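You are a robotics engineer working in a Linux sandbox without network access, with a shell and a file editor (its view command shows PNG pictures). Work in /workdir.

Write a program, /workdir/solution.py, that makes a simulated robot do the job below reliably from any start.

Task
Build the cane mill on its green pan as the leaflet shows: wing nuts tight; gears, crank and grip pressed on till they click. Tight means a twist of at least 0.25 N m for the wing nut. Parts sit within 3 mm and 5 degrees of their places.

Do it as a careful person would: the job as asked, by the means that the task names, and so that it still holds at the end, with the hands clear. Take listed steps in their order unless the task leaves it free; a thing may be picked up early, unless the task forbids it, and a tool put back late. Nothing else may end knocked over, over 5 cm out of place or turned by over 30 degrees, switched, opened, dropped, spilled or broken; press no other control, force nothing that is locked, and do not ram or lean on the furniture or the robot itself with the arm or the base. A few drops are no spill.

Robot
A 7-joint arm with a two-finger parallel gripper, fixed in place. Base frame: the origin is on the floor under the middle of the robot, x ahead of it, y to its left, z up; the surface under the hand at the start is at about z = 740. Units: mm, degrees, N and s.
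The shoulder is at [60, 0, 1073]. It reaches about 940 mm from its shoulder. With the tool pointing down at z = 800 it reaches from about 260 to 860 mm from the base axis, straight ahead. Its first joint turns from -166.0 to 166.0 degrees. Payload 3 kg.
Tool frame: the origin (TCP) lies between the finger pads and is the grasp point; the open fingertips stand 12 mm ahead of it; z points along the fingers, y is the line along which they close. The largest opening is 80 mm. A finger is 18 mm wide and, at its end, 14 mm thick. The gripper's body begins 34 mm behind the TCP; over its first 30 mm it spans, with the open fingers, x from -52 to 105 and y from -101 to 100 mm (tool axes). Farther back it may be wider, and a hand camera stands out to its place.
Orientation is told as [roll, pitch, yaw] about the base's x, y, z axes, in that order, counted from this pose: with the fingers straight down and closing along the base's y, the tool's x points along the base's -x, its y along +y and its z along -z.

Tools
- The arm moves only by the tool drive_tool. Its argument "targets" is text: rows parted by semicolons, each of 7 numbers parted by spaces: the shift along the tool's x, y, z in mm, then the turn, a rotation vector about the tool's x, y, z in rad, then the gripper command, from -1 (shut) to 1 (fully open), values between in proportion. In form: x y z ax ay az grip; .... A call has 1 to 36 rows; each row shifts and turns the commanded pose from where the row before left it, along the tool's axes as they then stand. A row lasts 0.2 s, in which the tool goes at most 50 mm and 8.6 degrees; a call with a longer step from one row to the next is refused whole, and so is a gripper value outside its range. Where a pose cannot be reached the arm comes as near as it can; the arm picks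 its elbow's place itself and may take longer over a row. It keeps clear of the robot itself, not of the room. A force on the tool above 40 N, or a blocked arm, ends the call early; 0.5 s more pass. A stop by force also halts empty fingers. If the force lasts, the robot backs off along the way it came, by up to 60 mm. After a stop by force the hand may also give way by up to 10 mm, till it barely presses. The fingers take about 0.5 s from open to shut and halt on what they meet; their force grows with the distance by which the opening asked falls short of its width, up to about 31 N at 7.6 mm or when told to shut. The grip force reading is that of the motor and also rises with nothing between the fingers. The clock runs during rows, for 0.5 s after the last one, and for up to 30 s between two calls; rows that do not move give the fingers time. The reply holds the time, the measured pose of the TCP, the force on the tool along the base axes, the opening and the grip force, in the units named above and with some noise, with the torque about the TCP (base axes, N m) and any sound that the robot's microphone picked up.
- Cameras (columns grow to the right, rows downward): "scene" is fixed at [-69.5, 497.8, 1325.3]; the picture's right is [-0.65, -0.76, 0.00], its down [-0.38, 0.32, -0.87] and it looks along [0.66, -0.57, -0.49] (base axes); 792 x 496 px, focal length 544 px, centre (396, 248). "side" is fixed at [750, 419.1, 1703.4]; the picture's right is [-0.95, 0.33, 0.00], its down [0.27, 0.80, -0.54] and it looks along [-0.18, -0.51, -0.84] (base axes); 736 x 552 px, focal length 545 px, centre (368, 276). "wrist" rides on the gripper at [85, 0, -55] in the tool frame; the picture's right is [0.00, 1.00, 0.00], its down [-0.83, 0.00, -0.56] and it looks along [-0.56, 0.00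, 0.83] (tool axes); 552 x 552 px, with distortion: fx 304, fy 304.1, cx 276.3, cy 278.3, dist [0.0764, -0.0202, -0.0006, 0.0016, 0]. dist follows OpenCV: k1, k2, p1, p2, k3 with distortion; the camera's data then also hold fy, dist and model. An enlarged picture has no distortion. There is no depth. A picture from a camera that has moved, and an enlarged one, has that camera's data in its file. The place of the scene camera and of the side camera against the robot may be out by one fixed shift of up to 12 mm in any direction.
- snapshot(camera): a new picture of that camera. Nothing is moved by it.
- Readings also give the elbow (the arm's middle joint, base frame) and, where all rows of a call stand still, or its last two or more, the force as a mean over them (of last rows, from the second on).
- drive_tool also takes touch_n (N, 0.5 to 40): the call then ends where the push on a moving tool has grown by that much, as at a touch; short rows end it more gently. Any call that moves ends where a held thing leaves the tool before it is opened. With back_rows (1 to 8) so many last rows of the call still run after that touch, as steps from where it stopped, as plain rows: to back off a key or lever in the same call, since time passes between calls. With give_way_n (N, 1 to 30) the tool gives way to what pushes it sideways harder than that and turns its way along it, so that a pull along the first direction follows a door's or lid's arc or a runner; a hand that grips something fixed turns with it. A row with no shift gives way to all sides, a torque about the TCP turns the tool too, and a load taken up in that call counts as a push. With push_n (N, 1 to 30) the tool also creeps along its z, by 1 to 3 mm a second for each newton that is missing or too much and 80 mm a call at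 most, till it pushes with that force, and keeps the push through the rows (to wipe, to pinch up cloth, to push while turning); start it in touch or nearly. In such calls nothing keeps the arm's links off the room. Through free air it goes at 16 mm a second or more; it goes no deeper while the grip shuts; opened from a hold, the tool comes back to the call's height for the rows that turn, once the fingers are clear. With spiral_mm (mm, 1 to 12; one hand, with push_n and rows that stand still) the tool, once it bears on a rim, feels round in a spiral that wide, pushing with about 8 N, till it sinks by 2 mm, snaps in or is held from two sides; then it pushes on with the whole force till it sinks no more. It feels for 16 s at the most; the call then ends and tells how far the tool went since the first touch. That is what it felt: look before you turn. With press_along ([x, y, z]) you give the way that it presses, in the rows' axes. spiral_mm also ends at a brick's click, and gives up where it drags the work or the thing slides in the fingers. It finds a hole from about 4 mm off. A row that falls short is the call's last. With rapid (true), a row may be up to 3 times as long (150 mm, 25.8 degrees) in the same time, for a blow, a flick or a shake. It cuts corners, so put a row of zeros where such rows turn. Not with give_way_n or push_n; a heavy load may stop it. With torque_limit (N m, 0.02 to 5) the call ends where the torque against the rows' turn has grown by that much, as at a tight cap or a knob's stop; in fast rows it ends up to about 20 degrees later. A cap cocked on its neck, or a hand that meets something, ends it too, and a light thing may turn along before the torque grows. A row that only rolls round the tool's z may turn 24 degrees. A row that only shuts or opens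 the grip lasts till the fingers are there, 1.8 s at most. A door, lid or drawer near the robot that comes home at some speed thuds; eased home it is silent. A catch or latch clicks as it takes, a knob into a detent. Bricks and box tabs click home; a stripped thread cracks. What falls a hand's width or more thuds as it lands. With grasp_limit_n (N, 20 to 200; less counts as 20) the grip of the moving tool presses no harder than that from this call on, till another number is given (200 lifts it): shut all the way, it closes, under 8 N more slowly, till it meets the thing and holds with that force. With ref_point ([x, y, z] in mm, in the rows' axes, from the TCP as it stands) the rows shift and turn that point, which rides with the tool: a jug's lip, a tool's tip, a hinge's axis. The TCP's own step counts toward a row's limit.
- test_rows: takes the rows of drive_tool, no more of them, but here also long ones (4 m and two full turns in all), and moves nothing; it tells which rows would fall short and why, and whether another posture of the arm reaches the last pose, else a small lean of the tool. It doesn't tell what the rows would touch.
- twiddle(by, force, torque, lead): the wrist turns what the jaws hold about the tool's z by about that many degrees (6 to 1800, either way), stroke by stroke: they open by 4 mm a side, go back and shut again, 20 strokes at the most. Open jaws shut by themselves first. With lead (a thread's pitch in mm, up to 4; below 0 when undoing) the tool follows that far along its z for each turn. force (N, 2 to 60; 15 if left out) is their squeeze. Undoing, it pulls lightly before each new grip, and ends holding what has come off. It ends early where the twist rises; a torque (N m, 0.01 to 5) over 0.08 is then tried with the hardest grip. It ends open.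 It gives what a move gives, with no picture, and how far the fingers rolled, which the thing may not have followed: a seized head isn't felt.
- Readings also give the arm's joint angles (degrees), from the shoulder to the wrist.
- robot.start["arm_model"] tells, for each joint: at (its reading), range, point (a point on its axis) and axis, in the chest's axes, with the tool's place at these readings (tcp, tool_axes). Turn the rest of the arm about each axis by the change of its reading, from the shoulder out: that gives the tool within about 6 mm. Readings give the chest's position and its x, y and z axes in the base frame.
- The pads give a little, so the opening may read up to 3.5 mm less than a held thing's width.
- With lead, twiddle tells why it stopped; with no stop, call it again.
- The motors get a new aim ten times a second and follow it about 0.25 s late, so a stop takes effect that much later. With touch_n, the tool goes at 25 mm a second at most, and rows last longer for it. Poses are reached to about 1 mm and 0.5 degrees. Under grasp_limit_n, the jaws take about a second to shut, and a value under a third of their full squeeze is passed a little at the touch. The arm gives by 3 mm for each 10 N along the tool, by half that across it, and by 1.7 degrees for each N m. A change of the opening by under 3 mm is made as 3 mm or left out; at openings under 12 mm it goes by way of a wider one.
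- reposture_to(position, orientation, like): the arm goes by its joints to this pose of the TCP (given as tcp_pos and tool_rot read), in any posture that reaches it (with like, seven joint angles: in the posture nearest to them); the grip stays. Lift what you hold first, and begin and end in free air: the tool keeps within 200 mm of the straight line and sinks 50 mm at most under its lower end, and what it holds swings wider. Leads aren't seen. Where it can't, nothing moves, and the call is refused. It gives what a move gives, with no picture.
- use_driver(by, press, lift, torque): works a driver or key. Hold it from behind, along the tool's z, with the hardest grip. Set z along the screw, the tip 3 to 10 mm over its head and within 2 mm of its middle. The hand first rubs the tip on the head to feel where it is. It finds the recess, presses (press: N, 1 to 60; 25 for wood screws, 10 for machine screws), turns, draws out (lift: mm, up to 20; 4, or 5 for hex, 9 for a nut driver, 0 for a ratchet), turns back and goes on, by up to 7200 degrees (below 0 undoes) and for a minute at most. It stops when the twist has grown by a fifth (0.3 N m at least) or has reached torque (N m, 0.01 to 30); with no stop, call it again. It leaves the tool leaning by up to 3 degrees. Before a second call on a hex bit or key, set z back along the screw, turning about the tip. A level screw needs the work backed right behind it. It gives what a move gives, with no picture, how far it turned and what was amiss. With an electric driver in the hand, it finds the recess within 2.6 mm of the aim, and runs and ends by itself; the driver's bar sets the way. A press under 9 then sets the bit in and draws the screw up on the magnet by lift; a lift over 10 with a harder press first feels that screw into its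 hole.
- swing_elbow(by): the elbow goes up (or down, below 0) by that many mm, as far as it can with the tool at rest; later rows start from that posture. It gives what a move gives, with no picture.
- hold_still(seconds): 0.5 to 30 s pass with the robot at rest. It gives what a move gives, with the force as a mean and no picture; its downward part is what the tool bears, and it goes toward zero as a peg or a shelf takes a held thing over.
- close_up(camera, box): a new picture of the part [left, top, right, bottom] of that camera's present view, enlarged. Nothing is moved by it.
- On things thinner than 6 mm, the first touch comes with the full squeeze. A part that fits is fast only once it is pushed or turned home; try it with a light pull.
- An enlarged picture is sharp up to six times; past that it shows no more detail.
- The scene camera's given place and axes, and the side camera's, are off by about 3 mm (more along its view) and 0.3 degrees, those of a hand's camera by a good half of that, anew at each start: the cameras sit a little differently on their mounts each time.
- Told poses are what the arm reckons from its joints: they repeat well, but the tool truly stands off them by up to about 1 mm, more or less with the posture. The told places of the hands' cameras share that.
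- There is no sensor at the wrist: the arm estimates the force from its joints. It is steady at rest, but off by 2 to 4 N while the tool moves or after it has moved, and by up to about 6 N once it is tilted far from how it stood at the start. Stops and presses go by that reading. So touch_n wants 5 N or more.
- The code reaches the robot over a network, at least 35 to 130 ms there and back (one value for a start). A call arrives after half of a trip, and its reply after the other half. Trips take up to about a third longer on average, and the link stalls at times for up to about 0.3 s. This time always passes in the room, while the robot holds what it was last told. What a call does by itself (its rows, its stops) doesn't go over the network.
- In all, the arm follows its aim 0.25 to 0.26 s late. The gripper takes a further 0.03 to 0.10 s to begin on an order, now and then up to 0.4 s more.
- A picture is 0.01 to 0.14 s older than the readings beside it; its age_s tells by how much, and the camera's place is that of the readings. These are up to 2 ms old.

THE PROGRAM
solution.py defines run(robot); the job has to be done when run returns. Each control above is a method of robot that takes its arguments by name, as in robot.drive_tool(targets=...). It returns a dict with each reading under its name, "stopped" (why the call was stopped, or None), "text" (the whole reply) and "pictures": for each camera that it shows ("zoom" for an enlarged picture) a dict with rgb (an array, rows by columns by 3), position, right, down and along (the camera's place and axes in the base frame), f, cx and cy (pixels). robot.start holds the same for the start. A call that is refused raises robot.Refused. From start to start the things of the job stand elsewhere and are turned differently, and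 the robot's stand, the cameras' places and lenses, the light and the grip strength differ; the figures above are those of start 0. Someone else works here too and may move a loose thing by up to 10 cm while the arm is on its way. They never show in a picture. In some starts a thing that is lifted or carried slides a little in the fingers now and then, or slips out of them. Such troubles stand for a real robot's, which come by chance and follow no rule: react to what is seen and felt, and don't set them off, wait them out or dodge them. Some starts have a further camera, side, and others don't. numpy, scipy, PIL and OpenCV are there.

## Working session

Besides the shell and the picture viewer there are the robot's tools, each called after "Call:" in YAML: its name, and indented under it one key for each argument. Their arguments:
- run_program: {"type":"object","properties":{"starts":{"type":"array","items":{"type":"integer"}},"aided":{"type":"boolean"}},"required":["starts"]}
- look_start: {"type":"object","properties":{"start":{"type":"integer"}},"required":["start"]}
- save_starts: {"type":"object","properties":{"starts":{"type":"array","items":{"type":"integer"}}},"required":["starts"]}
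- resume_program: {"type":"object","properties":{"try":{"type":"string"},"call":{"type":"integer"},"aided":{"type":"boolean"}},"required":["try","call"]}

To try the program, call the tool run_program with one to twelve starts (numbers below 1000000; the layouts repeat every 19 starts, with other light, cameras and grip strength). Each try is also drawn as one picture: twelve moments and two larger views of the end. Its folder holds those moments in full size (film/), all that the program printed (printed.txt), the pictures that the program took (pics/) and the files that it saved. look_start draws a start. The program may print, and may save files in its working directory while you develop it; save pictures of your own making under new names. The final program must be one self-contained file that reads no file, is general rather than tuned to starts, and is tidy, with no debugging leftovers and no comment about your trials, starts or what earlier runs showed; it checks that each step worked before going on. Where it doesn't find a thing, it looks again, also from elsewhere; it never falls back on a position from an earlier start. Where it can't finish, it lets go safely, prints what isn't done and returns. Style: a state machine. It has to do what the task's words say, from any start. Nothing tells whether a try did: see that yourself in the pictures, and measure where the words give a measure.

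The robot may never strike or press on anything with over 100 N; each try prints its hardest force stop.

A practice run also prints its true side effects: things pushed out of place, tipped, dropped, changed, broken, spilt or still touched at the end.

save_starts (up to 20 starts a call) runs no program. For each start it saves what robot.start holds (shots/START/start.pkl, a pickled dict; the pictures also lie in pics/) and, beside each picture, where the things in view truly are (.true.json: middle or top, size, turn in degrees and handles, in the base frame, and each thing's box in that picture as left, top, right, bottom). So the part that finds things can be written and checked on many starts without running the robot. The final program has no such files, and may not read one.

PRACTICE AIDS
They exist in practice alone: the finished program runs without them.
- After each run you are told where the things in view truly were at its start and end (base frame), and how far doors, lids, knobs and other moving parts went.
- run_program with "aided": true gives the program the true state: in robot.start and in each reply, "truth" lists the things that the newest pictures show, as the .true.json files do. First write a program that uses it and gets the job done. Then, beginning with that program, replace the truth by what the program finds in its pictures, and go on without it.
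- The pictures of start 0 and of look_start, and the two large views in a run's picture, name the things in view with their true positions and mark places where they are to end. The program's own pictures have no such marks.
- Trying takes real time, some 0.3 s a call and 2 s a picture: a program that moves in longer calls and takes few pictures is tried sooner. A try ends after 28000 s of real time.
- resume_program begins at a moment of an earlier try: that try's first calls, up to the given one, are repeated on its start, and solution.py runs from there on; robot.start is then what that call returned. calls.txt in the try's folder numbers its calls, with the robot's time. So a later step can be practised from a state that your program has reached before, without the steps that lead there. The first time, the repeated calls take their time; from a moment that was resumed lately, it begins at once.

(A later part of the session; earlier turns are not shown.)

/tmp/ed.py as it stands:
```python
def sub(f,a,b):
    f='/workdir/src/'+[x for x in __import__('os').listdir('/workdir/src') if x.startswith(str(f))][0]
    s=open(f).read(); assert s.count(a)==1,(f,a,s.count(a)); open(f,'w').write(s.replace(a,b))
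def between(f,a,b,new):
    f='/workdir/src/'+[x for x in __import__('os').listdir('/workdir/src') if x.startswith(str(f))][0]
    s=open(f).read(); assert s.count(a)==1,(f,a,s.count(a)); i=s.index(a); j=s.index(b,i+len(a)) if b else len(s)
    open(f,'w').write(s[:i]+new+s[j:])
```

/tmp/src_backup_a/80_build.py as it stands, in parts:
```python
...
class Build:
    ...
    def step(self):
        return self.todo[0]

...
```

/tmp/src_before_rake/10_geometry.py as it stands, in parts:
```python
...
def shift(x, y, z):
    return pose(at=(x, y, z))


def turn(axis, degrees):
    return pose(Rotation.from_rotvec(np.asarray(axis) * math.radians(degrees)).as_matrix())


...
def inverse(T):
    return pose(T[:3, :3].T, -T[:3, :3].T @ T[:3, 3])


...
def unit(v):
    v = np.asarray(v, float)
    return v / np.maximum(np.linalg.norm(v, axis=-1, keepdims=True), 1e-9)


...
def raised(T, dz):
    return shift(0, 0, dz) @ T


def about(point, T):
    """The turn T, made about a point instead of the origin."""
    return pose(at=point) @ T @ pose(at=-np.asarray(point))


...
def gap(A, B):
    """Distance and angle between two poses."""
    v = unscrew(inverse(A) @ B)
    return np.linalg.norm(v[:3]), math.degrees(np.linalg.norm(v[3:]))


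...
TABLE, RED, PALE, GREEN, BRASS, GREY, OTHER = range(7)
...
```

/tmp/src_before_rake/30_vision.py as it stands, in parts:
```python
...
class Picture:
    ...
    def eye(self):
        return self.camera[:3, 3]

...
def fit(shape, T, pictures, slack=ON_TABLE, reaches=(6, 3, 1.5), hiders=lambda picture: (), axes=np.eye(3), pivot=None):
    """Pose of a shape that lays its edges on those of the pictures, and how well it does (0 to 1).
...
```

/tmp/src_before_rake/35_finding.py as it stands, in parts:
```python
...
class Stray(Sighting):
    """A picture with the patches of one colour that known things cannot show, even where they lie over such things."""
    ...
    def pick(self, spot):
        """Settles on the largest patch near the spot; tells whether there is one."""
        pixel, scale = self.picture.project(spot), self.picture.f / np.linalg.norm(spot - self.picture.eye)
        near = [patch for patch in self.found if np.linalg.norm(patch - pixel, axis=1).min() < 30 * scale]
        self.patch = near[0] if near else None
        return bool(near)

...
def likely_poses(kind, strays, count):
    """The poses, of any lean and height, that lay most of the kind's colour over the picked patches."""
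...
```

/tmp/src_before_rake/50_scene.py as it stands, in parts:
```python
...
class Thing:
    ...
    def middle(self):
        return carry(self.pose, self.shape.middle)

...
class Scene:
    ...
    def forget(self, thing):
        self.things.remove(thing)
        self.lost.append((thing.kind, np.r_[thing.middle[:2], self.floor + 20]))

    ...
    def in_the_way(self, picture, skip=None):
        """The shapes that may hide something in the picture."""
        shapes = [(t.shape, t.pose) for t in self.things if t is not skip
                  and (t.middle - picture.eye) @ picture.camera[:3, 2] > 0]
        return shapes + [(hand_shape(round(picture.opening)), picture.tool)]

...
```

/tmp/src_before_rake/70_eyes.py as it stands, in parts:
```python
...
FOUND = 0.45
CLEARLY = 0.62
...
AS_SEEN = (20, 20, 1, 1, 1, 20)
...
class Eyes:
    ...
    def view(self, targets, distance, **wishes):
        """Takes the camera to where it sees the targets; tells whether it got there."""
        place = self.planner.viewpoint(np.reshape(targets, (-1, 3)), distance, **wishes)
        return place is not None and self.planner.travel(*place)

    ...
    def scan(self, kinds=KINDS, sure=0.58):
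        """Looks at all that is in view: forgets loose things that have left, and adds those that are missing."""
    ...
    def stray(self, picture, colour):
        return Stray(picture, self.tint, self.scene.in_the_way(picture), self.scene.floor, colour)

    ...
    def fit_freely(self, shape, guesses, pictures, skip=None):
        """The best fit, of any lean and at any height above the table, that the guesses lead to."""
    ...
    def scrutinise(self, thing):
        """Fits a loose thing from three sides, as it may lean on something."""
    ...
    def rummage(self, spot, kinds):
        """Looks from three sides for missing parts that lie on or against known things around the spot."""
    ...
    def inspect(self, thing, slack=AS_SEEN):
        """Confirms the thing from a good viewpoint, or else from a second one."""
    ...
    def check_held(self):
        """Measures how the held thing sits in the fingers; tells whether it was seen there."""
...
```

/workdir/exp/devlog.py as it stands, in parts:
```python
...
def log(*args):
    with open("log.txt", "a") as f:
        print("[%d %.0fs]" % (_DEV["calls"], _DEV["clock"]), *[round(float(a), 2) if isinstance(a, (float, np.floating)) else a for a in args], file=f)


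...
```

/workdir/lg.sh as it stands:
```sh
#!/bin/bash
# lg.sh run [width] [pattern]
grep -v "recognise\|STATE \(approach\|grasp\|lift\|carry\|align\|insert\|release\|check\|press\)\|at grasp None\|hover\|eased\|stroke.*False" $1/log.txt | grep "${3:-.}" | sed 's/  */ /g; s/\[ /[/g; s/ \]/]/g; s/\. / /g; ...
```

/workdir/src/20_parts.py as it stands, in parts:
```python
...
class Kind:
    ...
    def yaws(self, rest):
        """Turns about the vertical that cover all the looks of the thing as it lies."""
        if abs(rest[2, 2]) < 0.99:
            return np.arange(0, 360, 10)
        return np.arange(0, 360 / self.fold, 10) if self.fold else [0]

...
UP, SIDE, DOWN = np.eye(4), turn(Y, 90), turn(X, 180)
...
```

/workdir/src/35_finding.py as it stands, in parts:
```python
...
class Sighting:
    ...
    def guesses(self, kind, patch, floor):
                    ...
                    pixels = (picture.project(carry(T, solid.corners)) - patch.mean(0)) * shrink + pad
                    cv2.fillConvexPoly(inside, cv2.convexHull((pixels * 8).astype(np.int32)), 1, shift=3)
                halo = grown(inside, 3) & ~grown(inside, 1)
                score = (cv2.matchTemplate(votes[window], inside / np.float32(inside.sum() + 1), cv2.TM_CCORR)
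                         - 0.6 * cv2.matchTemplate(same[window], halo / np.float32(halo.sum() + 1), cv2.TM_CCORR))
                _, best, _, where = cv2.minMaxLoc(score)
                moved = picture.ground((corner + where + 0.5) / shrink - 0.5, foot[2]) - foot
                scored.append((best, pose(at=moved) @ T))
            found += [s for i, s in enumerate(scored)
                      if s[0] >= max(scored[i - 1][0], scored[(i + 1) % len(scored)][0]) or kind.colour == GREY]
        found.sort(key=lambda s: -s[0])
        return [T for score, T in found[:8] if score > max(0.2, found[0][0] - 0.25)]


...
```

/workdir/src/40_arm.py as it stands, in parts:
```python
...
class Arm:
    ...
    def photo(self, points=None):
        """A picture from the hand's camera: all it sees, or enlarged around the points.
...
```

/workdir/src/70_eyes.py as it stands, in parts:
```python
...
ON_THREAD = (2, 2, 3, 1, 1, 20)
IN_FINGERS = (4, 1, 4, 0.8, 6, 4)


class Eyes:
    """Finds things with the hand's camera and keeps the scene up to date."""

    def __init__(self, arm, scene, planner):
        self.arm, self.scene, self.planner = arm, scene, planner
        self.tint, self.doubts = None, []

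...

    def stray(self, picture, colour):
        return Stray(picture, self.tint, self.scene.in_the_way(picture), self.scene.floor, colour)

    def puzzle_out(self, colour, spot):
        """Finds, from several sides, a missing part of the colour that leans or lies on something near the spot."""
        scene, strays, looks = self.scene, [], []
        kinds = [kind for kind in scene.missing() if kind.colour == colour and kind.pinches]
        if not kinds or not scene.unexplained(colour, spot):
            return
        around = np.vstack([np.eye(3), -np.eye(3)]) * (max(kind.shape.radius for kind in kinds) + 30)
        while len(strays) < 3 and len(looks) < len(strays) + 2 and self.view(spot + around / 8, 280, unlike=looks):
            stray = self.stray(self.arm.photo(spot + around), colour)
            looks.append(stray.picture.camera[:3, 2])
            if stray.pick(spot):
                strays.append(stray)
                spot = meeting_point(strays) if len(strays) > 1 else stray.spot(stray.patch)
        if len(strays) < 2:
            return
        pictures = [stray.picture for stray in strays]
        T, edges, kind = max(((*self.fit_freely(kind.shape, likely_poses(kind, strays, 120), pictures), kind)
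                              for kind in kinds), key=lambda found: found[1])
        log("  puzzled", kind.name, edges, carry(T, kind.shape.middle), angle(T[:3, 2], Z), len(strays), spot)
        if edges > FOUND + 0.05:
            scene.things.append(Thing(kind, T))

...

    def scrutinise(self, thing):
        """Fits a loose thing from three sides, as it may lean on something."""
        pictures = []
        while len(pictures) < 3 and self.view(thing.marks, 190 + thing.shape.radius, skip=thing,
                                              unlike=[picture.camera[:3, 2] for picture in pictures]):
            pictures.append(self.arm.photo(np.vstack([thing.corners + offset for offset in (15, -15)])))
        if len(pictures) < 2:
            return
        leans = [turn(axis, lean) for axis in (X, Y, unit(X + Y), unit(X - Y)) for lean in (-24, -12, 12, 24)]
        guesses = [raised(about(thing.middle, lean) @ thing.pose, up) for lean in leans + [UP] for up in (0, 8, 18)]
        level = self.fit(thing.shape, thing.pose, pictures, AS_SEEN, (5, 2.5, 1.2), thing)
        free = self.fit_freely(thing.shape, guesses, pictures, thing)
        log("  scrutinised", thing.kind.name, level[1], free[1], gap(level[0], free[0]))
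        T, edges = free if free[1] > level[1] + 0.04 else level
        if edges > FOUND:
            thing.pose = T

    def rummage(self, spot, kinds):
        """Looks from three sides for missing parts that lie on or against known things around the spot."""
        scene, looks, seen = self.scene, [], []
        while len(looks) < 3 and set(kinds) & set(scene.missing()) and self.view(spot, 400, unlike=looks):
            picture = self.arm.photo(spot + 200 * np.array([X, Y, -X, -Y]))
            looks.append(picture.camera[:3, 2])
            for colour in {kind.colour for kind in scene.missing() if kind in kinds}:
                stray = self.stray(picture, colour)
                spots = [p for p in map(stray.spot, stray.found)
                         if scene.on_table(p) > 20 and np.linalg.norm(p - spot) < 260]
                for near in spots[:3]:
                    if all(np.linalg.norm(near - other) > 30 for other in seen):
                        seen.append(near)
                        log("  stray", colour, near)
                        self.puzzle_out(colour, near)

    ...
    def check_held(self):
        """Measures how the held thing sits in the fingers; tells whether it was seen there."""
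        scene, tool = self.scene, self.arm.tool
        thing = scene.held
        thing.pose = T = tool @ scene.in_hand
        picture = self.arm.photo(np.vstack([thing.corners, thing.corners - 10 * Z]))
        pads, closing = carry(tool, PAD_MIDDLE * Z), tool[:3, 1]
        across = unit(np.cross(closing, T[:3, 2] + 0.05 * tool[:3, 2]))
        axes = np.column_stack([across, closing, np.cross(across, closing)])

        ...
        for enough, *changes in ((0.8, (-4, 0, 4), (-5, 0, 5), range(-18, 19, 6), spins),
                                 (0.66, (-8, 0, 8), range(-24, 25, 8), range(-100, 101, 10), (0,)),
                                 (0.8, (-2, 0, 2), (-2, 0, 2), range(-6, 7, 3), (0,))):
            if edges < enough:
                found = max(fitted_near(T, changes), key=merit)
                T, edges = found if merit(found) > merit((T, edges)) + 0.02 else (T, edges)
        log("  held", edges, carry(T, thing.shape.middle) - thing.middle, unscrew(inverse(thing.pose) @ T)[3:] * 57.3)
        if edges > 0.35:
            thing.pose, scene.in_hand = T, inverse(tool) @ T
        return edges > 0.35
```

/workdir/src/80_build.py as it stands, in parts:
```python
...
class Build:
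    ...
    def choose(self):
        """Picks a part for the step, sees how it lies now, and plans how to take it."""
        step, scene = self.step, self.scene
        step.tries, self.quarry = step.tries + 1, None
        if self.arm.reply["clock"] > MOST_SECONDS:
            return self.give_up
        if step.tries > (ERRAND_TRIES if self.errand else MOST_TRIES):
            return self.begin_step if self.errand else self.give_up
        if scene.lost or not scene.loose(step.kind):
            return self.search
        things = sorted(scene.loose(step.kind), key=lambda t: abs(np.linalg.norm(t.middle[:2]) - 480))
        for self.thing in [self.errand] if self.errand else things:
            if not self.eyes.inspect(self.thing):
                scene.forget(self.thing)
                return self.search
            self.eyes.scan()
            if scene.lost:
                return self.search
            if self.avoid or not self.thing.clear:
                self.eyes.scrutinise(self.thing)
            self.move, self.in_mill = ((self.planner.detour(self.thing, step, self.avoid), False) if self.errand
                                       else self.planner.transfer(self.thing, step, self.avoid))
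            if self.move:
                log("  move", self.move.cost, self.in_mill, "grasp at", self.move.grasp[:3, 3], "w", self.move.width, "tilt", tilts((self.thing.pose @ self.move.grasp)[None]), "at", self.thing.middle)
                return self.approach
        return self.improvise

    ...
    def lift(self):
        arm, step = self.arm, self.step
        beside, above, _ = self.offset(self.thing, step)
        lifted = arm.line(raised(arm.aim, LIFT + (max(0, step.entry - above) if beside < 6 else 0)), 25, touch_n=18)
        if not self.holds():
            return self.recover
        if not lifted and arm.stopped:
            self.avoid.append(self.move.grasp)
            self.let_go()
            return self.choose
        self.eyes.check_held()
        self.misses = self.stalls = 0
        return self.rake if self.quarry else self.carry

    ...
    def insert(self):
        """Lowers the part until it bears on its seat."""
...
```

```bash
cd /workdir && cat dev.py /tmp/c.py /tmp/ed.py /tmp/o.sh /tmp/s.sh resume.sh exp/devlog.py exp/full.py final.py; ls runs | tail -20
```

```text
"""dev helpers: load src modules into one namespace, draw overlays"""
import glob,json,pickle,sys,time
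exec(compile(''.join(open(f).read() for f in sorted(glob.glob('/workdir/src/*.py'))+['/workdir/exp/devlog.py']),'solution_src','exec'))
from mont import mont
np.set_printoptions(precision=2,suppress=True,linewidth=180)
def load(f,corr=None):
    d=json.load(open(f[:-4]+'.json')); d['rgb']=cv2.imread(f)[:,:,::-1]
    return Picture(d,correction=corr)
def overlay(p,items,hiders=(),im=None,s=1):
    if im is None: im=cv2.resize(p.rgb[:,:,::-1].copy(),None,fx=s,fy=s,interpolation=cv2.INTER_CUBIC)
    for shape,T in items:
        t=Trace(p,shape,T,1.5,hiders,most=2000)
        if not len(t.index): continue
        e,w=t.misfit(T,0.8)
        for q,ww in zip(t.pixels,w):
            q=(q+.5)*s-.5
            cv2.circle(im,(int(q[0]*8),int(q[1]*8)),8,(0,255,0) if ww>.4 else (255,0,255),-1,cv2.LINE_AA,3)
    return im
def paramfit(build,params,free,obs,iters=(3,2,1.5,1,1),fixcam=False,corr=np.eye(4),slack=None):
    """obs: list of [pictures, T]; fits shape params, poses and camera correction"""
    params=dict(params); obs=[list(o) for o in obs]; n=len(free); N=n+6+6*len(obs)
    T0=[o[1] for o in obs]
    for reach in iters:
        shape=build(**params); ds=[]
        for k in free:
            s2=build(**{**params,k:params[k]+1e-3})
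            ds.append((s2.points-shape.points)/1e-3 if s2.points.shape==shape.points.shape else 0*shape.points)
            if s2.points.shape!=shape.points.shape: print('topology',k)
        H=np.eye(N)*1e-2; g=np.zeros(N)
        for i,(pics,T) in enumerate(obs):
            o=n+6+6*i
            if slack is not None:
                w=1/(np.array(slack)*np.repeat([1,np.pi/180],3))**2; H[o:o+6,o:o+6]+=np.diag(w)
                g[o:o+6]+=w*np.r_[T[:3,3]-T0[i][:3,3],unscrew(T@inverse(T0[i]))[3:]]
            for p in pics:
                p.camera=p.told@corr
                t=Trace(p,shape,T,reach,most=1500)
                if not len(t.index): continue
                e,w=t.misfit(T,reach*.4); push=t.gradient(T); W=carry(T,t.points)
                J=np.zeros((len(e),N))
                for j,d in enumerate(ds): J[:,j]=np.sum(push*(d[t.index]@T[:3,:3].T),1)
                if not fixcam: J[:,n:n+3]=-push@p.camera[:3,:3]; J[:,n+3:n+6]=-np.cross(W-p.eye,push)@p.camera[:3,:3]
                J[:,o:o+3]=push; J[:,o+3:o+6]=np.cross(W-T[:3,3],push)
                H+=J.T@(J*w[:,None]); g+=J.T@(e*w)
        x=-np.linalg.solve(H,g)
        for j,k in enumerate(free): params[k]+=x[j]
        corr=corr@screw(x[n:n+6])
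        for i,ob in enumerate(obs): ob[1]=about(ob[1][:3,3],screw(x[n+6+6*i:n+12+6*i]))@ob[1]
    for pics,T in obs:
        for p in pics: p.camera=p.told@corr
    return params,obs,corr
def log(*a): print(*[round(float(x),2) if isinstance(x,(float,np.floating)) else x for x in a])
def rundir(n,s): return glob.glob(f'/workdir/runs/{n:03d}_*{s}')[0] if isinstance(s,str) else f'/workdir/runs/{n:03d}_start{s}'
def pic(run,call,corr=None):
    calls=[int(l.split()[1]) for l in open(run+'/replies.txt') if l.startswith('==') and 'close_up' in l]
    files=sorted(glob.glob(run+'/pics/*_zoom.png'),key=lambda f:int(f.split('/')[-1].split('_')[0]))
    calls=calls[-len(files):]
    return load(files[calls.index(call)],corr)
KIND={k.name:k for k in KINDS}

class _R:
    start=None; Refused=Exception
def state(run,call=None,name=''):
    fs=sorted(glob.glob(run+'/states/%s*%s*.pkl'%('%04d'%call if call is not None else '',name)))
    return restore(_R(),pickle.load(open(fs[-1],'rb')))[0]
import re as _re
def reply_tool(run,call):
    best=None
    for t in open(run+'/replies.txt').read().split('\n== '):
        t=t.lstrip('= ')
        if int(t.split()[0])>=call: break
        m=_re.search(r'tcp_pos: (\[.*?\])\ntool_rot: (\[.*?\])',t)
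        if m: best=(eval(m[1]),eval(m[2]),float(_re.search(r'grip_width: ([\d.]+)',t)[1]))
    return tool_pose(best[0],*best[1][::-1]),best[2]
def shot(run,call,b):
    """the picture as the program had it"""
    p=pic(run,call,b.arm.correction); p.tool,p.opening=reply_tool(run,call)
    if 'position=(self.tool' in open(run+'/solution.py').read():
        p.told[:3,3]=(p.tool@b.arm.mount)[:3,3]; p.camera=p.told@b.arm.correction
    return p
def before(run,call):
    fs=[f for f in sorted(glob.glob(run+'/states/*.pkl')) if int(f.split('/')[-1][:4])<call]
    return restore(_R(),pickle.load(open(fs[-1],'rb')))[0]
def truth(run,call):
    f=open(run+'/truth.pkl','rb'); out=None
    try:
        while 1:
            n,t=pickle.load(f)
            if n>call: break
            out=t
    except EOFError: pass
    return out if isinstance(out,list) else out.get('things',out)
import sys; sys.path.insert(0,'/workdir')
from dev import *
NAMES={'side roller':SIDE_ROLLER,'drive roller':DRIVE_ROLLER,'spacer sleeve':SLEEVE,'mill bridge':BRIDGE,'juice strainer':STRAINER,'wing nut':NUT,'brass gear':BRASS_GEAR,'steel gear':STEEL_GEAR,'mill crank':CRANK,'crank grip':GRIP,'peg board':BOARD,'roller rack':RACK}
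def data(n): return pickle.load(open(f'runs/00{8 if n<10 else 9}_start{n}/out.pkl','rb'))
STARTS=[n for n in range(19) if n!=5]
def truthfit(t,p):
    k=NAMES[t['name']]; c=t['centre']; lying=t['tilt']>45
    rests=[k.rests[0]] if not lying else (k.rests[1:3] if k is CRANK else [k.rests[1]])
    yaws=[t['yaw']] if not lying else [t['yaw']+a for a in (0,90,180,270)]
    if not lying and k.fold==11: yaws=[t['yaw']+a for a in (0,8,16,24)]
    z=748 if k is SLEEVE else 740
    if lying and k is not CRANK: yaws=range(0,360,20)
    return max((fit(k.shape,shift(c[0],c[1],z)@turn(Z,y)@R,[p],ON_TABLE,(5,3,1.5)) for R in rests for y in yaws),key=lambda a:a[1])
def chroma(rgb):
    f=cv2.GaussianBlur(rgb.astype(np.float32),(0,0),1.2)+4
    l=np.log(f); return np.dstack([l[...,0]-l[...,1],l[...,2]-l[...,1],l[...,1]])
if __name__=='__main__':
  res={}; S={}
  for n in STARTS:
    truth,out=data(n)
    w=[o for o in out if o[0]=='wide'][2]; c=chroma(w[1]['rgb']); tint=np.median(c[70:230,100:450].reshape(-1,3),0)
    line=[]
    for tag,z,tool,t in out:
        if tag!='zoom': continue
        p=Picture(z); T,sc=truthfit(t,p); k=NAMES[t['name']]; res[n,t['name'],tuple(t['centre'])]=(T,sc)
        line.append('%s %.2f'%(k.name[:8],sc))
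        if sc<.55: continue
        c=chroma(p.rgb)-tint
        m=cv2.erode(p.silhouette(k.shape,T,k.colour),np.ones((7,7),np.uint8))>0
        S.setdefault(k.name,[]).append(c[m][::37])
        m2=cv2.dilate(p.silhouette(k.shape,T),np.ones((61,61),np.uint8))-cv2.dilate(p.silhouette(k.shape,T),np.ones((11,11),np.uint8))>0
        S.setdefault('table',[]).append(c[m2][::301])
    print(n,tint,min(line,key=lambda s:s[-4:]),np.round(np.mean([float(s[-4:]) for s in line]),2))
  pickle.dump((res,S),open('tmp/col.pkl','wb'))
  ims=[]
  for name,v in S.items():
    v=np.vstack(v); H,_,_=np.histogram2d(v[:,1],v[:,0],bins=(150,150),range=((-2,1),(-1.5,1.5)))
    im=cv2.applyColorMap((255*(H/H.max())**.35).astype(np.uint8),cv2.COLORMAP_INFERNO); im=cv2.resize(im,(450,450),interpolation=cv2.INTER_NEAREST)
    for g in np.arange(-2,1.6,.5):
        cv2.line(im,(int((g+1.5)*150),0),(int((g+1.5)*150),450),(90,90,90) if g else (0,200,0),1); cv2.line(im,(0,int((g+2)*150)),(450,int((g+2)*150)),(90,90,90) if g else (0,200,0),1)
    cv2.putText(im,name,(5,20),0,.7,(255,255,255),2); ims.append(im)
    print(name,np.percentile(v,[10,50,90],axis=0).T.round(2).tolist())
  mont(ims,5,380)
def sub(f,a,b):
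    f='/workdir/src/'+[x for x in __import__('os').listdir('/workdir/src') if x.startswith(str(f))][0]
    s=open(f).read(); assert s.count(a)==1,(f,a,s.count(a)); open(f,'w').write(s.replace(a,b))
def between(f,a,b,new):
    f='/workdir/src/'+[x for x in __import__('os').listdir('/workdir/src') if x.startswith(str(f))][0]
    s=open(f).read(); assert s.count(a)==1,(f,a,s.count(a)); i=s.index(a); j=s.index(b,i+len(a)) if b else len(s)
    open(f,'w').write(s[:i]+new+s[j:])
#!/bin/bash
cd /workdir; for r in "$@"; do [ -f $r/log.txt ] && W=5000 /tmp/odd.sh $r | sed 's/\[[0-9]*\] doubt [^|]*| //g; s/\[[0-9]*\] calibrated [^|]*| //g; s/np.float64(\([0-9]*\.[0-9]\)[0-9]*)/\1/g; s/\(\.[0-9]\)[0-9]\{3,\}/\1/g; s/confirm \([a-z ]*\) \(0\.[0-9]*\) [^|]*|/c \1 \2 |/g; s/spiral stopped[^|]*|/spiral |/g' | cut -c1-${W:-900} | grep -v '^$'; done; date
#!/bin/bash
cd /workdir; echo "== $1"; ./lg.sh runs/$1 ${W:-150} | grep -v posture | awk -F'[][]' -v A=$2 -v B=$3 '$2>=A && $2<=B' | sed "s/; the commanded pose is now the measured one//; s/np.float64(\([0-9]*\.[0-9]\)[0-9]*)/\1/g; s/\(\.[0-9][0-9]\)[0-9]\{3,\}/\1/g" | grep -v "${X:-^$}"
#!/bin/bash
# usage: resume.sh states/file.pkl [extra.py]: builds a solution that goes on from that state
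cd /workdir
python3 - "$1" > /tmp/resume_tail.py <<'P'
import sys,base64,zlib
print("\n\n_STATE=%r\ndef run(robot):\n    import zlib,base64\n    b,s=restore(Counted(robot),_pickle.loads(zlib.decompress(base64.b64decode(_STATE))))\n    (globals().get('experiment') or Build.run)(b,s)"%base64.b64encode(zlib.compress(open(sys.argv[1],'rb').read())))
P
./build.sh exp/devlog.py $2 /tmp/resume_tail.py


import pickle as _pickle, time as _time
np.set_printoptions(precision=1, suppress=True, linewidth=200)
_DEV = {"calls": 0, "clock": 0.0, "truth": None}


def log(*args):
    with open("log.txt", "a") as f:
        print("[%d %.0fs]" % (_DEV["calls"], _DEV["clock"]), *[round(float(a), 2) if isinstance(a, (float, np.floating)) else a for a in args], file=f)


class Counted:
    def __init__(self, robot):
        self._robot, self.start, self.Refused = robot, robot.start, robot.Refused

    def __getattr__(self, name):
        def call(**kw):
            _DEV["calls"] += 1
            try:
                r = getattr(self._robot, name)(**kw)
            except self.Refused as e:
                _DEV["calls"] -= 1
                log("REFUSED", name, str(e)[:200], np.round(kw.get("position", [])), np.round(kw.get("like", [])))
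                raise
            _DEV["clock"] = r.get("clock", _DEV["clock"])
            _DEV["truth"] = r.get("truth", _DEV["truth"])
            if name == "close_up" and "truth" in r:
                with open("truth.pkl", "ab") as f:
                    _pickle.dump((_DEV["calls"], r["truth"]), f)
            with open("replies.txt", "a") as f:
                print("==", _DEV["calls"], name, {k: v for k, v in kw.items() if k != "targets"}, len(kw.get("targets", "").split(";")), "\n", r["text"], file=f)
            return r
        return call


def checkpoint(b, state):
    import os
    os.makedirs("states", exist_ok=True)
    ix = {id(t): i for i, t in enumerate(b.scene.things)}
    skip = ("arm", "scene", "planner", "eyes", "steps", "thing", "move", "step", "errand", "quarry")
    d = dict(state=state.__name__, things=[(t.kind.name, {k: v for k, v in vars(t).items() if k not in ("kind", "shape", "picture")}) for t in b.scene.things],
             scene={k: v for k, v in vars(b.scene).items() if k not in ("things", "held", "lost")}, held=ix.get(id(b.scene.held)),
             lost=[(k.name, p) for k, p in b.scene.lost], thing=ix.get(id(b.thing)), errand=ix.get(id(b.errand)), quarry=ix.get(id(b.quarry)), step=b.steps.index(b.step) if b.step else None,
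             steps=[(ix.get(id(s.thing)), s.tries, s.detours, s.seat) for s in b.steps], move=tuple(b.move) if b.move else None,
             build={k: v for k, v in vars(b).items() if k not in skip}, tint=b.eyes.tint, calls=_DEV["calls"],
             arm={k: v for k, v in vars(b.arm).items() if k not in ("robot", "kinematics", "lens", "reply")},
             reply={k: v for k, v in b.arm.reply.items() if k != "pictures"},
             lens={**b.arm.lens, "rgb": np.zeros((b.arm.lens["rgb"].shape[0], 1, 3), np.uint8)}, kin=vars(b.arm.kinematics))
    _pickle.dump(d, open("states/%04d_%s.pkl" % (_DEV["calls"], state.__name__), "wb"))
    if _DEV.get("stop") == state.__name__:
        raise _Stop


class _Stop(Exception):
    pass


def restore(robot, d):
    kinds = {k.name: k for k in KINDS + [LEAFLET]}
    arm = Arm.__new__(Arm); vars(arm).update(d["arm"]); arm.robot, arm.lens, arm.reply = robot, d["lens"], d["reply"]
    arm.kinematics = Kinematics.__new__(Kinematics); vars(arm.kinematics).update(d["kin"])
    real = globals()["Arm"]; globals()["Arm"] = lambda robot: arm
    b = Build(robot); globals()["Arm"] = real
    for name, v in d["things"]:
        t = Thing(kinds[name], v["pose"]); vars(t).update(v); b.scene.things.append(t)
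    vars(b.scene).update(d["scene"]); vars(b).update(d["build"]); b.eyes.tint = d["tint"]
    thing = lambda i: None if i is None else b.scene.things[i]
    b.scene.held, b.thing, b.scene.lost = thing(d["held"]), thing(d["thing"]), [(kinds[k], p) for k, p in d.get("lost", [])]
    for s, v in zip(b.steps, d.get("steps", [])):
        s.thing, s.tries, s.detours, s.seat = thing(v[0]), *v[1:]
    b.errand, b.quarry = thing(d.get("errand")), thing(d.get("quarry"))
    b.step = b.steps[d["step"]] if d.get("step") is not None else next(iter(b.to_do), None)
    m = d["move"]
    b.move = None if not m else Move(*m) if len(m) > 4 else Move(m[0], m[1], m[3], m[2], m[2])
    _DEV["calls"] = d["calls"]
    return b, getattr(b, d["state"], None)


def run(robot):
    Build(Counted(robot)).run()
"""Writes solution.py from src/ without the development hooks."""
import glob, re, ast, py_compile, builtins
s = "".join(open(f).read() for f in sorted(glob.glob("/workdir/src/*.py")))
s = "".join(l for l in s.splitlines(True) if not re.match(r"\s*(log|checkpoint)\(", l))
for a, b in [("    def run(self, state=None):\n        state, faults = state or self.find_mill, 0\n",
              "    def run(self):\n        state, faults = self.find_mill, 0\n")]:
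    assert s.count(a) == 1
    s = s.replace(a, b)
s += "\n\ndef run(robot):\n    Build(robot).run()\n"
open("/workdir/solution.py", "w").write(s)
py_compile.compile("/workdir/solution.py", doraise=True)
tree = ast.parse(s)
loads = {n.id for n in ast.walk(tree) if isinstance(n, ast.Name) and isinstance(n.ctx, ast.Load)} | {n.attr for n in ast.walk(tree) if isinstance(n, ast.Attribute) and isinstance(n.ctx, ast.Load)}
defined = set(dir(builtins))
for n in ast.walk(tree):
    if isinstance(n, (ast.FunctionDef, ast.ClassDef)):
        defined.add(n.name)
        if n.name not in loads and not n.name.startswith("__") and n.name != "run": print("unused def", n.name)
    if isinstance(n, ast.Name) and isinstance(n.ctx, ast.Store):
        defined.add(n.id)
        if n.id not in loads and n.id != "_": print("unused name", n.id, n.lineno)
    if isinstance(n, ast.arg): defined.add(n.arg)
    if isinstance(n, ast.alias): defined.add(n.asname or n.name)
    if isinstance(n, ast.ExceptHandler) and n.name: defined.add(n.name)
    if isinstance(n, ast.Attribute) and isinstance(n.ctx, ast.Store) and n.attr not in loads: print("unused attr", n.attr, n.lineno)
    if isinstance(n, ast.FunctionDef):
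        used = {m.id for m in ast.walk(n) if isinstance(m, ast.Name) and isinstance(m.ctx, ast.Load)}
        for m in ast.walk(n):
            if isinstance(m, ast.Name) and isinstance(m.ctx, ast.Store) and m.id not in used and m.id != "_": print("unused local", n.name, m.id, m.lineno)
        for a in n.args.args:
            if a.arg not in used and a.arg != "self": print("unused arg", n.name, a.arg)
for n in ast.walk(tree):
    if isinstance(n, ast.Name) and n.id not in defined: print("undefined", n.id, n.lineno)
for i, l in enumerate(s.splitlines(), 1):
    if len(l) > 120: print("long", i)
print(len(s.splitlines()), "lines")
036_start70
036_start71
036_start72
036_start73
036_start74
036_start75
037_start70
038_start63
039_start76
039_start77
039_start78
039_start79
039_start80
039_start82
039_start83
039_start84
039_start85
039_start86
039_start87
039_start88
```

```bash
cd /workdir && cat > /tmp/e1.py <<'EOF'
import sys; sys.path.insert(0,'/tmp')
from ed import *
sub('35','''            found += [s for i, s in enumerate(scored)
                      if s[0] >= max(scored[i - 1][0], scored[(i + 1) % len(scored)][0]) or kind.colour == GREY]
        found.sort(key=lambda s: -s[0])
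        return [T for score, T in found[:8] if score > max(0.2, found[0][0] - 0.25)]
''','''            peaks = [s for i, s in enumerate(scored)
                     if s[0] >= max(scored[i - 1][0], scored[(i + 1) % len(scored)][0]) or kind.colour == GREY]
            found += [(score, rank, T) for rank, (score, T) in enumerate(sorted(peaks, key=lambda s: -s[0]))]
        found.sort(key=lambda s: -s[0])
        return [T for i, (score, rank, T) in enumerate(found)
                if (i < 8 or rank < 3) and score > max(0.2, found[0][0] - 0.25)]
''')
sub('70','''    def stray(self, picture, colour):
        return Stray(picture, self.tint, self.scene.in_the_way(picture), self.scene.floor, colour)
''','''    def stray(self, picture, colour, skip=None):
        return Stray(picture, self.tint, self.scene.in_the_way(picture, skip), self.scene.floor, colour)
''')
between('70','    def scrutinise(self, thing):','    def rummage(','''    def scrutinise(self, thing):
        """Fits a loose thing from three sides, as it may lean or lie otherwise than it seemed; tells if it fits."""
        kind, pictures = thing.kind, []
        while len(pictures) < 3 and self.view(thing.marks, 190 + thing.shape.radius, skip=thing,
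                                              unlike=[picture.camera[:3, 2] for picture in pictures]):
            pictures.append(self.arm.photo(np.vstack([thing.corners + 20 * way for way in SIX_WAYS])))
        if len(pictures) < 2:
            return False
        leans = [turn(axis, lean) for axis in (X, Y, unit(X + Y), unit(X - Y)) for lean in (-24, -12, 12, 24)]
        guesses = [raised(about(thing.middle, lean) @ thing.pose, up) for lean in leans + [UP] for up in (0, 8, 18)]
        best = self.fit(thing.shape, thing.pose, pictures, AS_SEEN, (5, 2.5, 1.2), thing)
        log("  scrutinising", kind.name, best[1])
        best = better(best, self.fit_freely(thing.shape, guesses, pictures, thing))
        log("  leaning", best[1], gap(best[0], thing.pose))
        if best[1] < CLEARLY + 0.08:
            strays = [self.stray(picture, kind.colour, thing) for picture in pictures]
            strays = [stray for stray in strays if stray.pick(thing.middle)]
            foot = shift(*thing.middle[:2], self.scene.floor)
            guesses = [foot @ turn(Z, yaw) @ rest for rest in kind.rests for yaw in kind.yaws(rest)]
            guesses += likely_poses(kind, strays, 120) if len(strays) > 1 else []
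            best = better(best, self.fit_freely(thing.shape, guesses, pictures, thing))
        log("  scrutinised", kind.name, best[1], gap(best[0], thing.pose))
        if best[1] > FOUND:
            thing.pose = best[0]
        return best[1] > FOUND

''')
sub('70','''IN_FINGERS = (4, 1, 4, 0.8, 6, 4)

''','''IN_FINGERS = (4, 1, 4, 0.8, 6, 4)
SIX_WAYS = np.vstack([np.eye(3), -np.eye(3)])


def better(found, other):
    """Of two fits, each a pose and its agreement, the other one only if it is clearly better."""
    return other if other[1] > found[1] + 0.04 else found

''')
sub('70','around = np.vstack([np.eye(3), -np.eye(3)]) * (max(','around = SIX_WAYS * (max(')
sub('80','''            if not self.eyes.inspect(self.thing):
                scene.forget(self.thing)
                return self.search
            self.eyes.scan()
            if scene.lost:
                return self.search
            if self.avoid or not self.thing.clear:
                self.eyes.scrutinise(self.thing)
''','''            seen = self.eyes.inspect(self.thing)
            self.eyes.scan()
            if not scene.lost and (self.avoid or not seen or not self.thing.clear):
                if not self.eyes.scrutinise(self.thing) and not seen:
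                    scene.forget(self.thing)
            if scene.lost:
                return self.search
''')
sub('80','''        self.eyes.check_held()
        self.misses = self.stalls = 0
''','''        if self.eyes.check_held() < CLEARLY + 0.05 and step.detours < 2:
            self.in_mill = False
        self.misses = self.stalls = 0
''')
sub('70','''        """Measures how the held thing sits in the fingers; tells whether it was seen there."""''','''        """Measures how the held thing sits in the fingers; tells how well its edges agree."""''')
sub('70','''            thing.pose, scene.in_hand = T, inverse(tool) @ T
        return edges > 0.35''','''            thing.pose, scene.in_hand = T, inverse(tool) @ T
        return edges''')
EOF
python3 /tmp/e1.py; grep -n "check_held" src/*.py; /tmp/s.sh 039_start82 640 760 | cut -c1-170 | head -70; grep -h " held " runs/03[3-9]*/log.txt | awk '{print $4}' | sort -n | uniq -c | head -30
```

```text
src/70_eyes.py:395:    def check_held(self):
src/80_build.py:250:        if self.eyes.check_held() < CLEARLY + 0.05 and step.detours < 2:
src/80_build.py:267:        self.eyes.check_held()
src/80_build.py:303:            self.eyes.check_held()
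src/80_build.py:310:        self.eyes.check_held()
src/80_build.py:348:        self.eyes.check_held()
src/80_build.py:370:        self.eyes.check_held()
== 039_start82
[642] width 29.4 30 38.0 [0.6 1 -1.2]
[644] held 0.93 [0.6 -0.5 0] [0.1 0.1 0.3]
[646] carried False True tilt [0.4] 0.0 stopped in row 8: the held thing left the tool
[646] recover crank
[646] LOST stopped in row 8: the held thing left the tool 0.0 [509.6 -106.3 826.3]
[648] search crank
[652] missing []
[652] begin_step crank
[652] review crank
[654] confirm strainer 0.93 0 [-0.2 -0.1 -0.3] 0.01
[654] holes 0.44 1.0
[654] begin_step crank
[654] locate_seat crank
[657] confirm drive roller 0.86 0 [-0.7 0.1 0.3] 0.29
[657] shaft [-0.1 -0.3]
[657] choose crank
[660] confirm crank 0.71 0 [-0.2 -0.7 -0.2] 0.15
[661] move 1.7 True grasp at [0 -0.4 28] w 30 tilt [7.6] at [511.1 -106.9 761.1]
[664] confirm crank 0.9 0 [0.3 -0.1 -0.5] 0.64
[668] width 29.4 30 37.8 [0.9 1.1 -0.3]
[670] held 0.93 [0.4 0.1 0.2] [0.2 0 0.4]
[672] carried False True tilt [7.3] 0.0 stopped in row 5: the held thing left the tool
[672] recover crank
[672] LOST stopped in row 5: the held thing left the tool 0.0 [482.1 -58.3 991.4]
[674] search crank
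[677] doubt 3 [472.6 43.1 755.4]
[680] missing []
[680] begin_step crank
[680] review crank
[682] confirm strainer 0.93 0 [0.2 0.5 0.2] 0.06
[682] holes 0.42 1.0
[682] begin_step crank
[682] locate_seat crank
[684] confirm drive roller 0.83 0 [0.4 0.1 -0.1] 0.46
[684] shaft [-0.1 0.3]
[684] choose crank
[687] confirm crank 0.42 0 [-1.1 -0.5 0] 0.35
[689] confirm crank 0.21 0 [-0.3 -0.8 0] 1.23
[689] search crank
[693] doubt 3 [473.5 41 755.4]
[696] missing []
[696] choose crank
[698] confirm crank 0.51 0 [-3.2 1.4 0] 0.17
[708] scrutinised crank 0.24 0.4 (34.2, 13.91)
[708] move 5.21 True grasp at [111 -0.4 36] w 8 tilt [7.5] at [500.9 19.9 761.5]
[711] confirm crank 0.38 0 [3.8 7.9 0.1] 5.32
[711] choose crank
[713] confirm crank 0.45 0 [1.6 -1.7 -0.1] 0.17
[723] scrutinised crank 0.23 0.44 (35.8, 18.87)
[723] move 6.39 True grasp at [111 0.4 36] w 8 tilt [7.7] at [502.5 18.3 761.4]
[728] confirm crank 0.39 0 [7.4 12.2 0] 4.33
[728] choose crank
[731] confirm crank 0.4 0 [0.6 -0.1 0.1] 0.22
[733] confirm crank 0.35 0 [5 -9.3 0] 2.94
[733] search crank
[737] doubt 3 [472.5 41.1 755.4]
[740] missing []
[740] choose crank
[742] confirm crank 0.43 0 [-2.9 1.8 0] 0.17
[747] confirm crank 0.36 0 [5.4 9.6 0] 3.29
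[747] search crank
[751] doubt 3 [472 41.3 755.4]
[754] missing []
[754] choose crank
[756] confirm crank 0.44 0 [-1.7 1.1 0.1] 0.1
     32 False
     41 stopped
      1 the
      1 0.52
      1 0.59
      1 0.63
      1 0.65
      1 0.66
      1 0.67
      2 0.74
      1 0.75
      3 0.76
      9 0.77
      7 0.78
      7 0.79
     14 0.8
     23 0.81
     40 0.82
     66 0.83
     81 0.84
    109 0.85
    124 0.86
    124 0.87
    187 0.88
    180 0.89
    180 0.9
    117 0.91
     84 0.92
     64 0.93
     38 0.94
```

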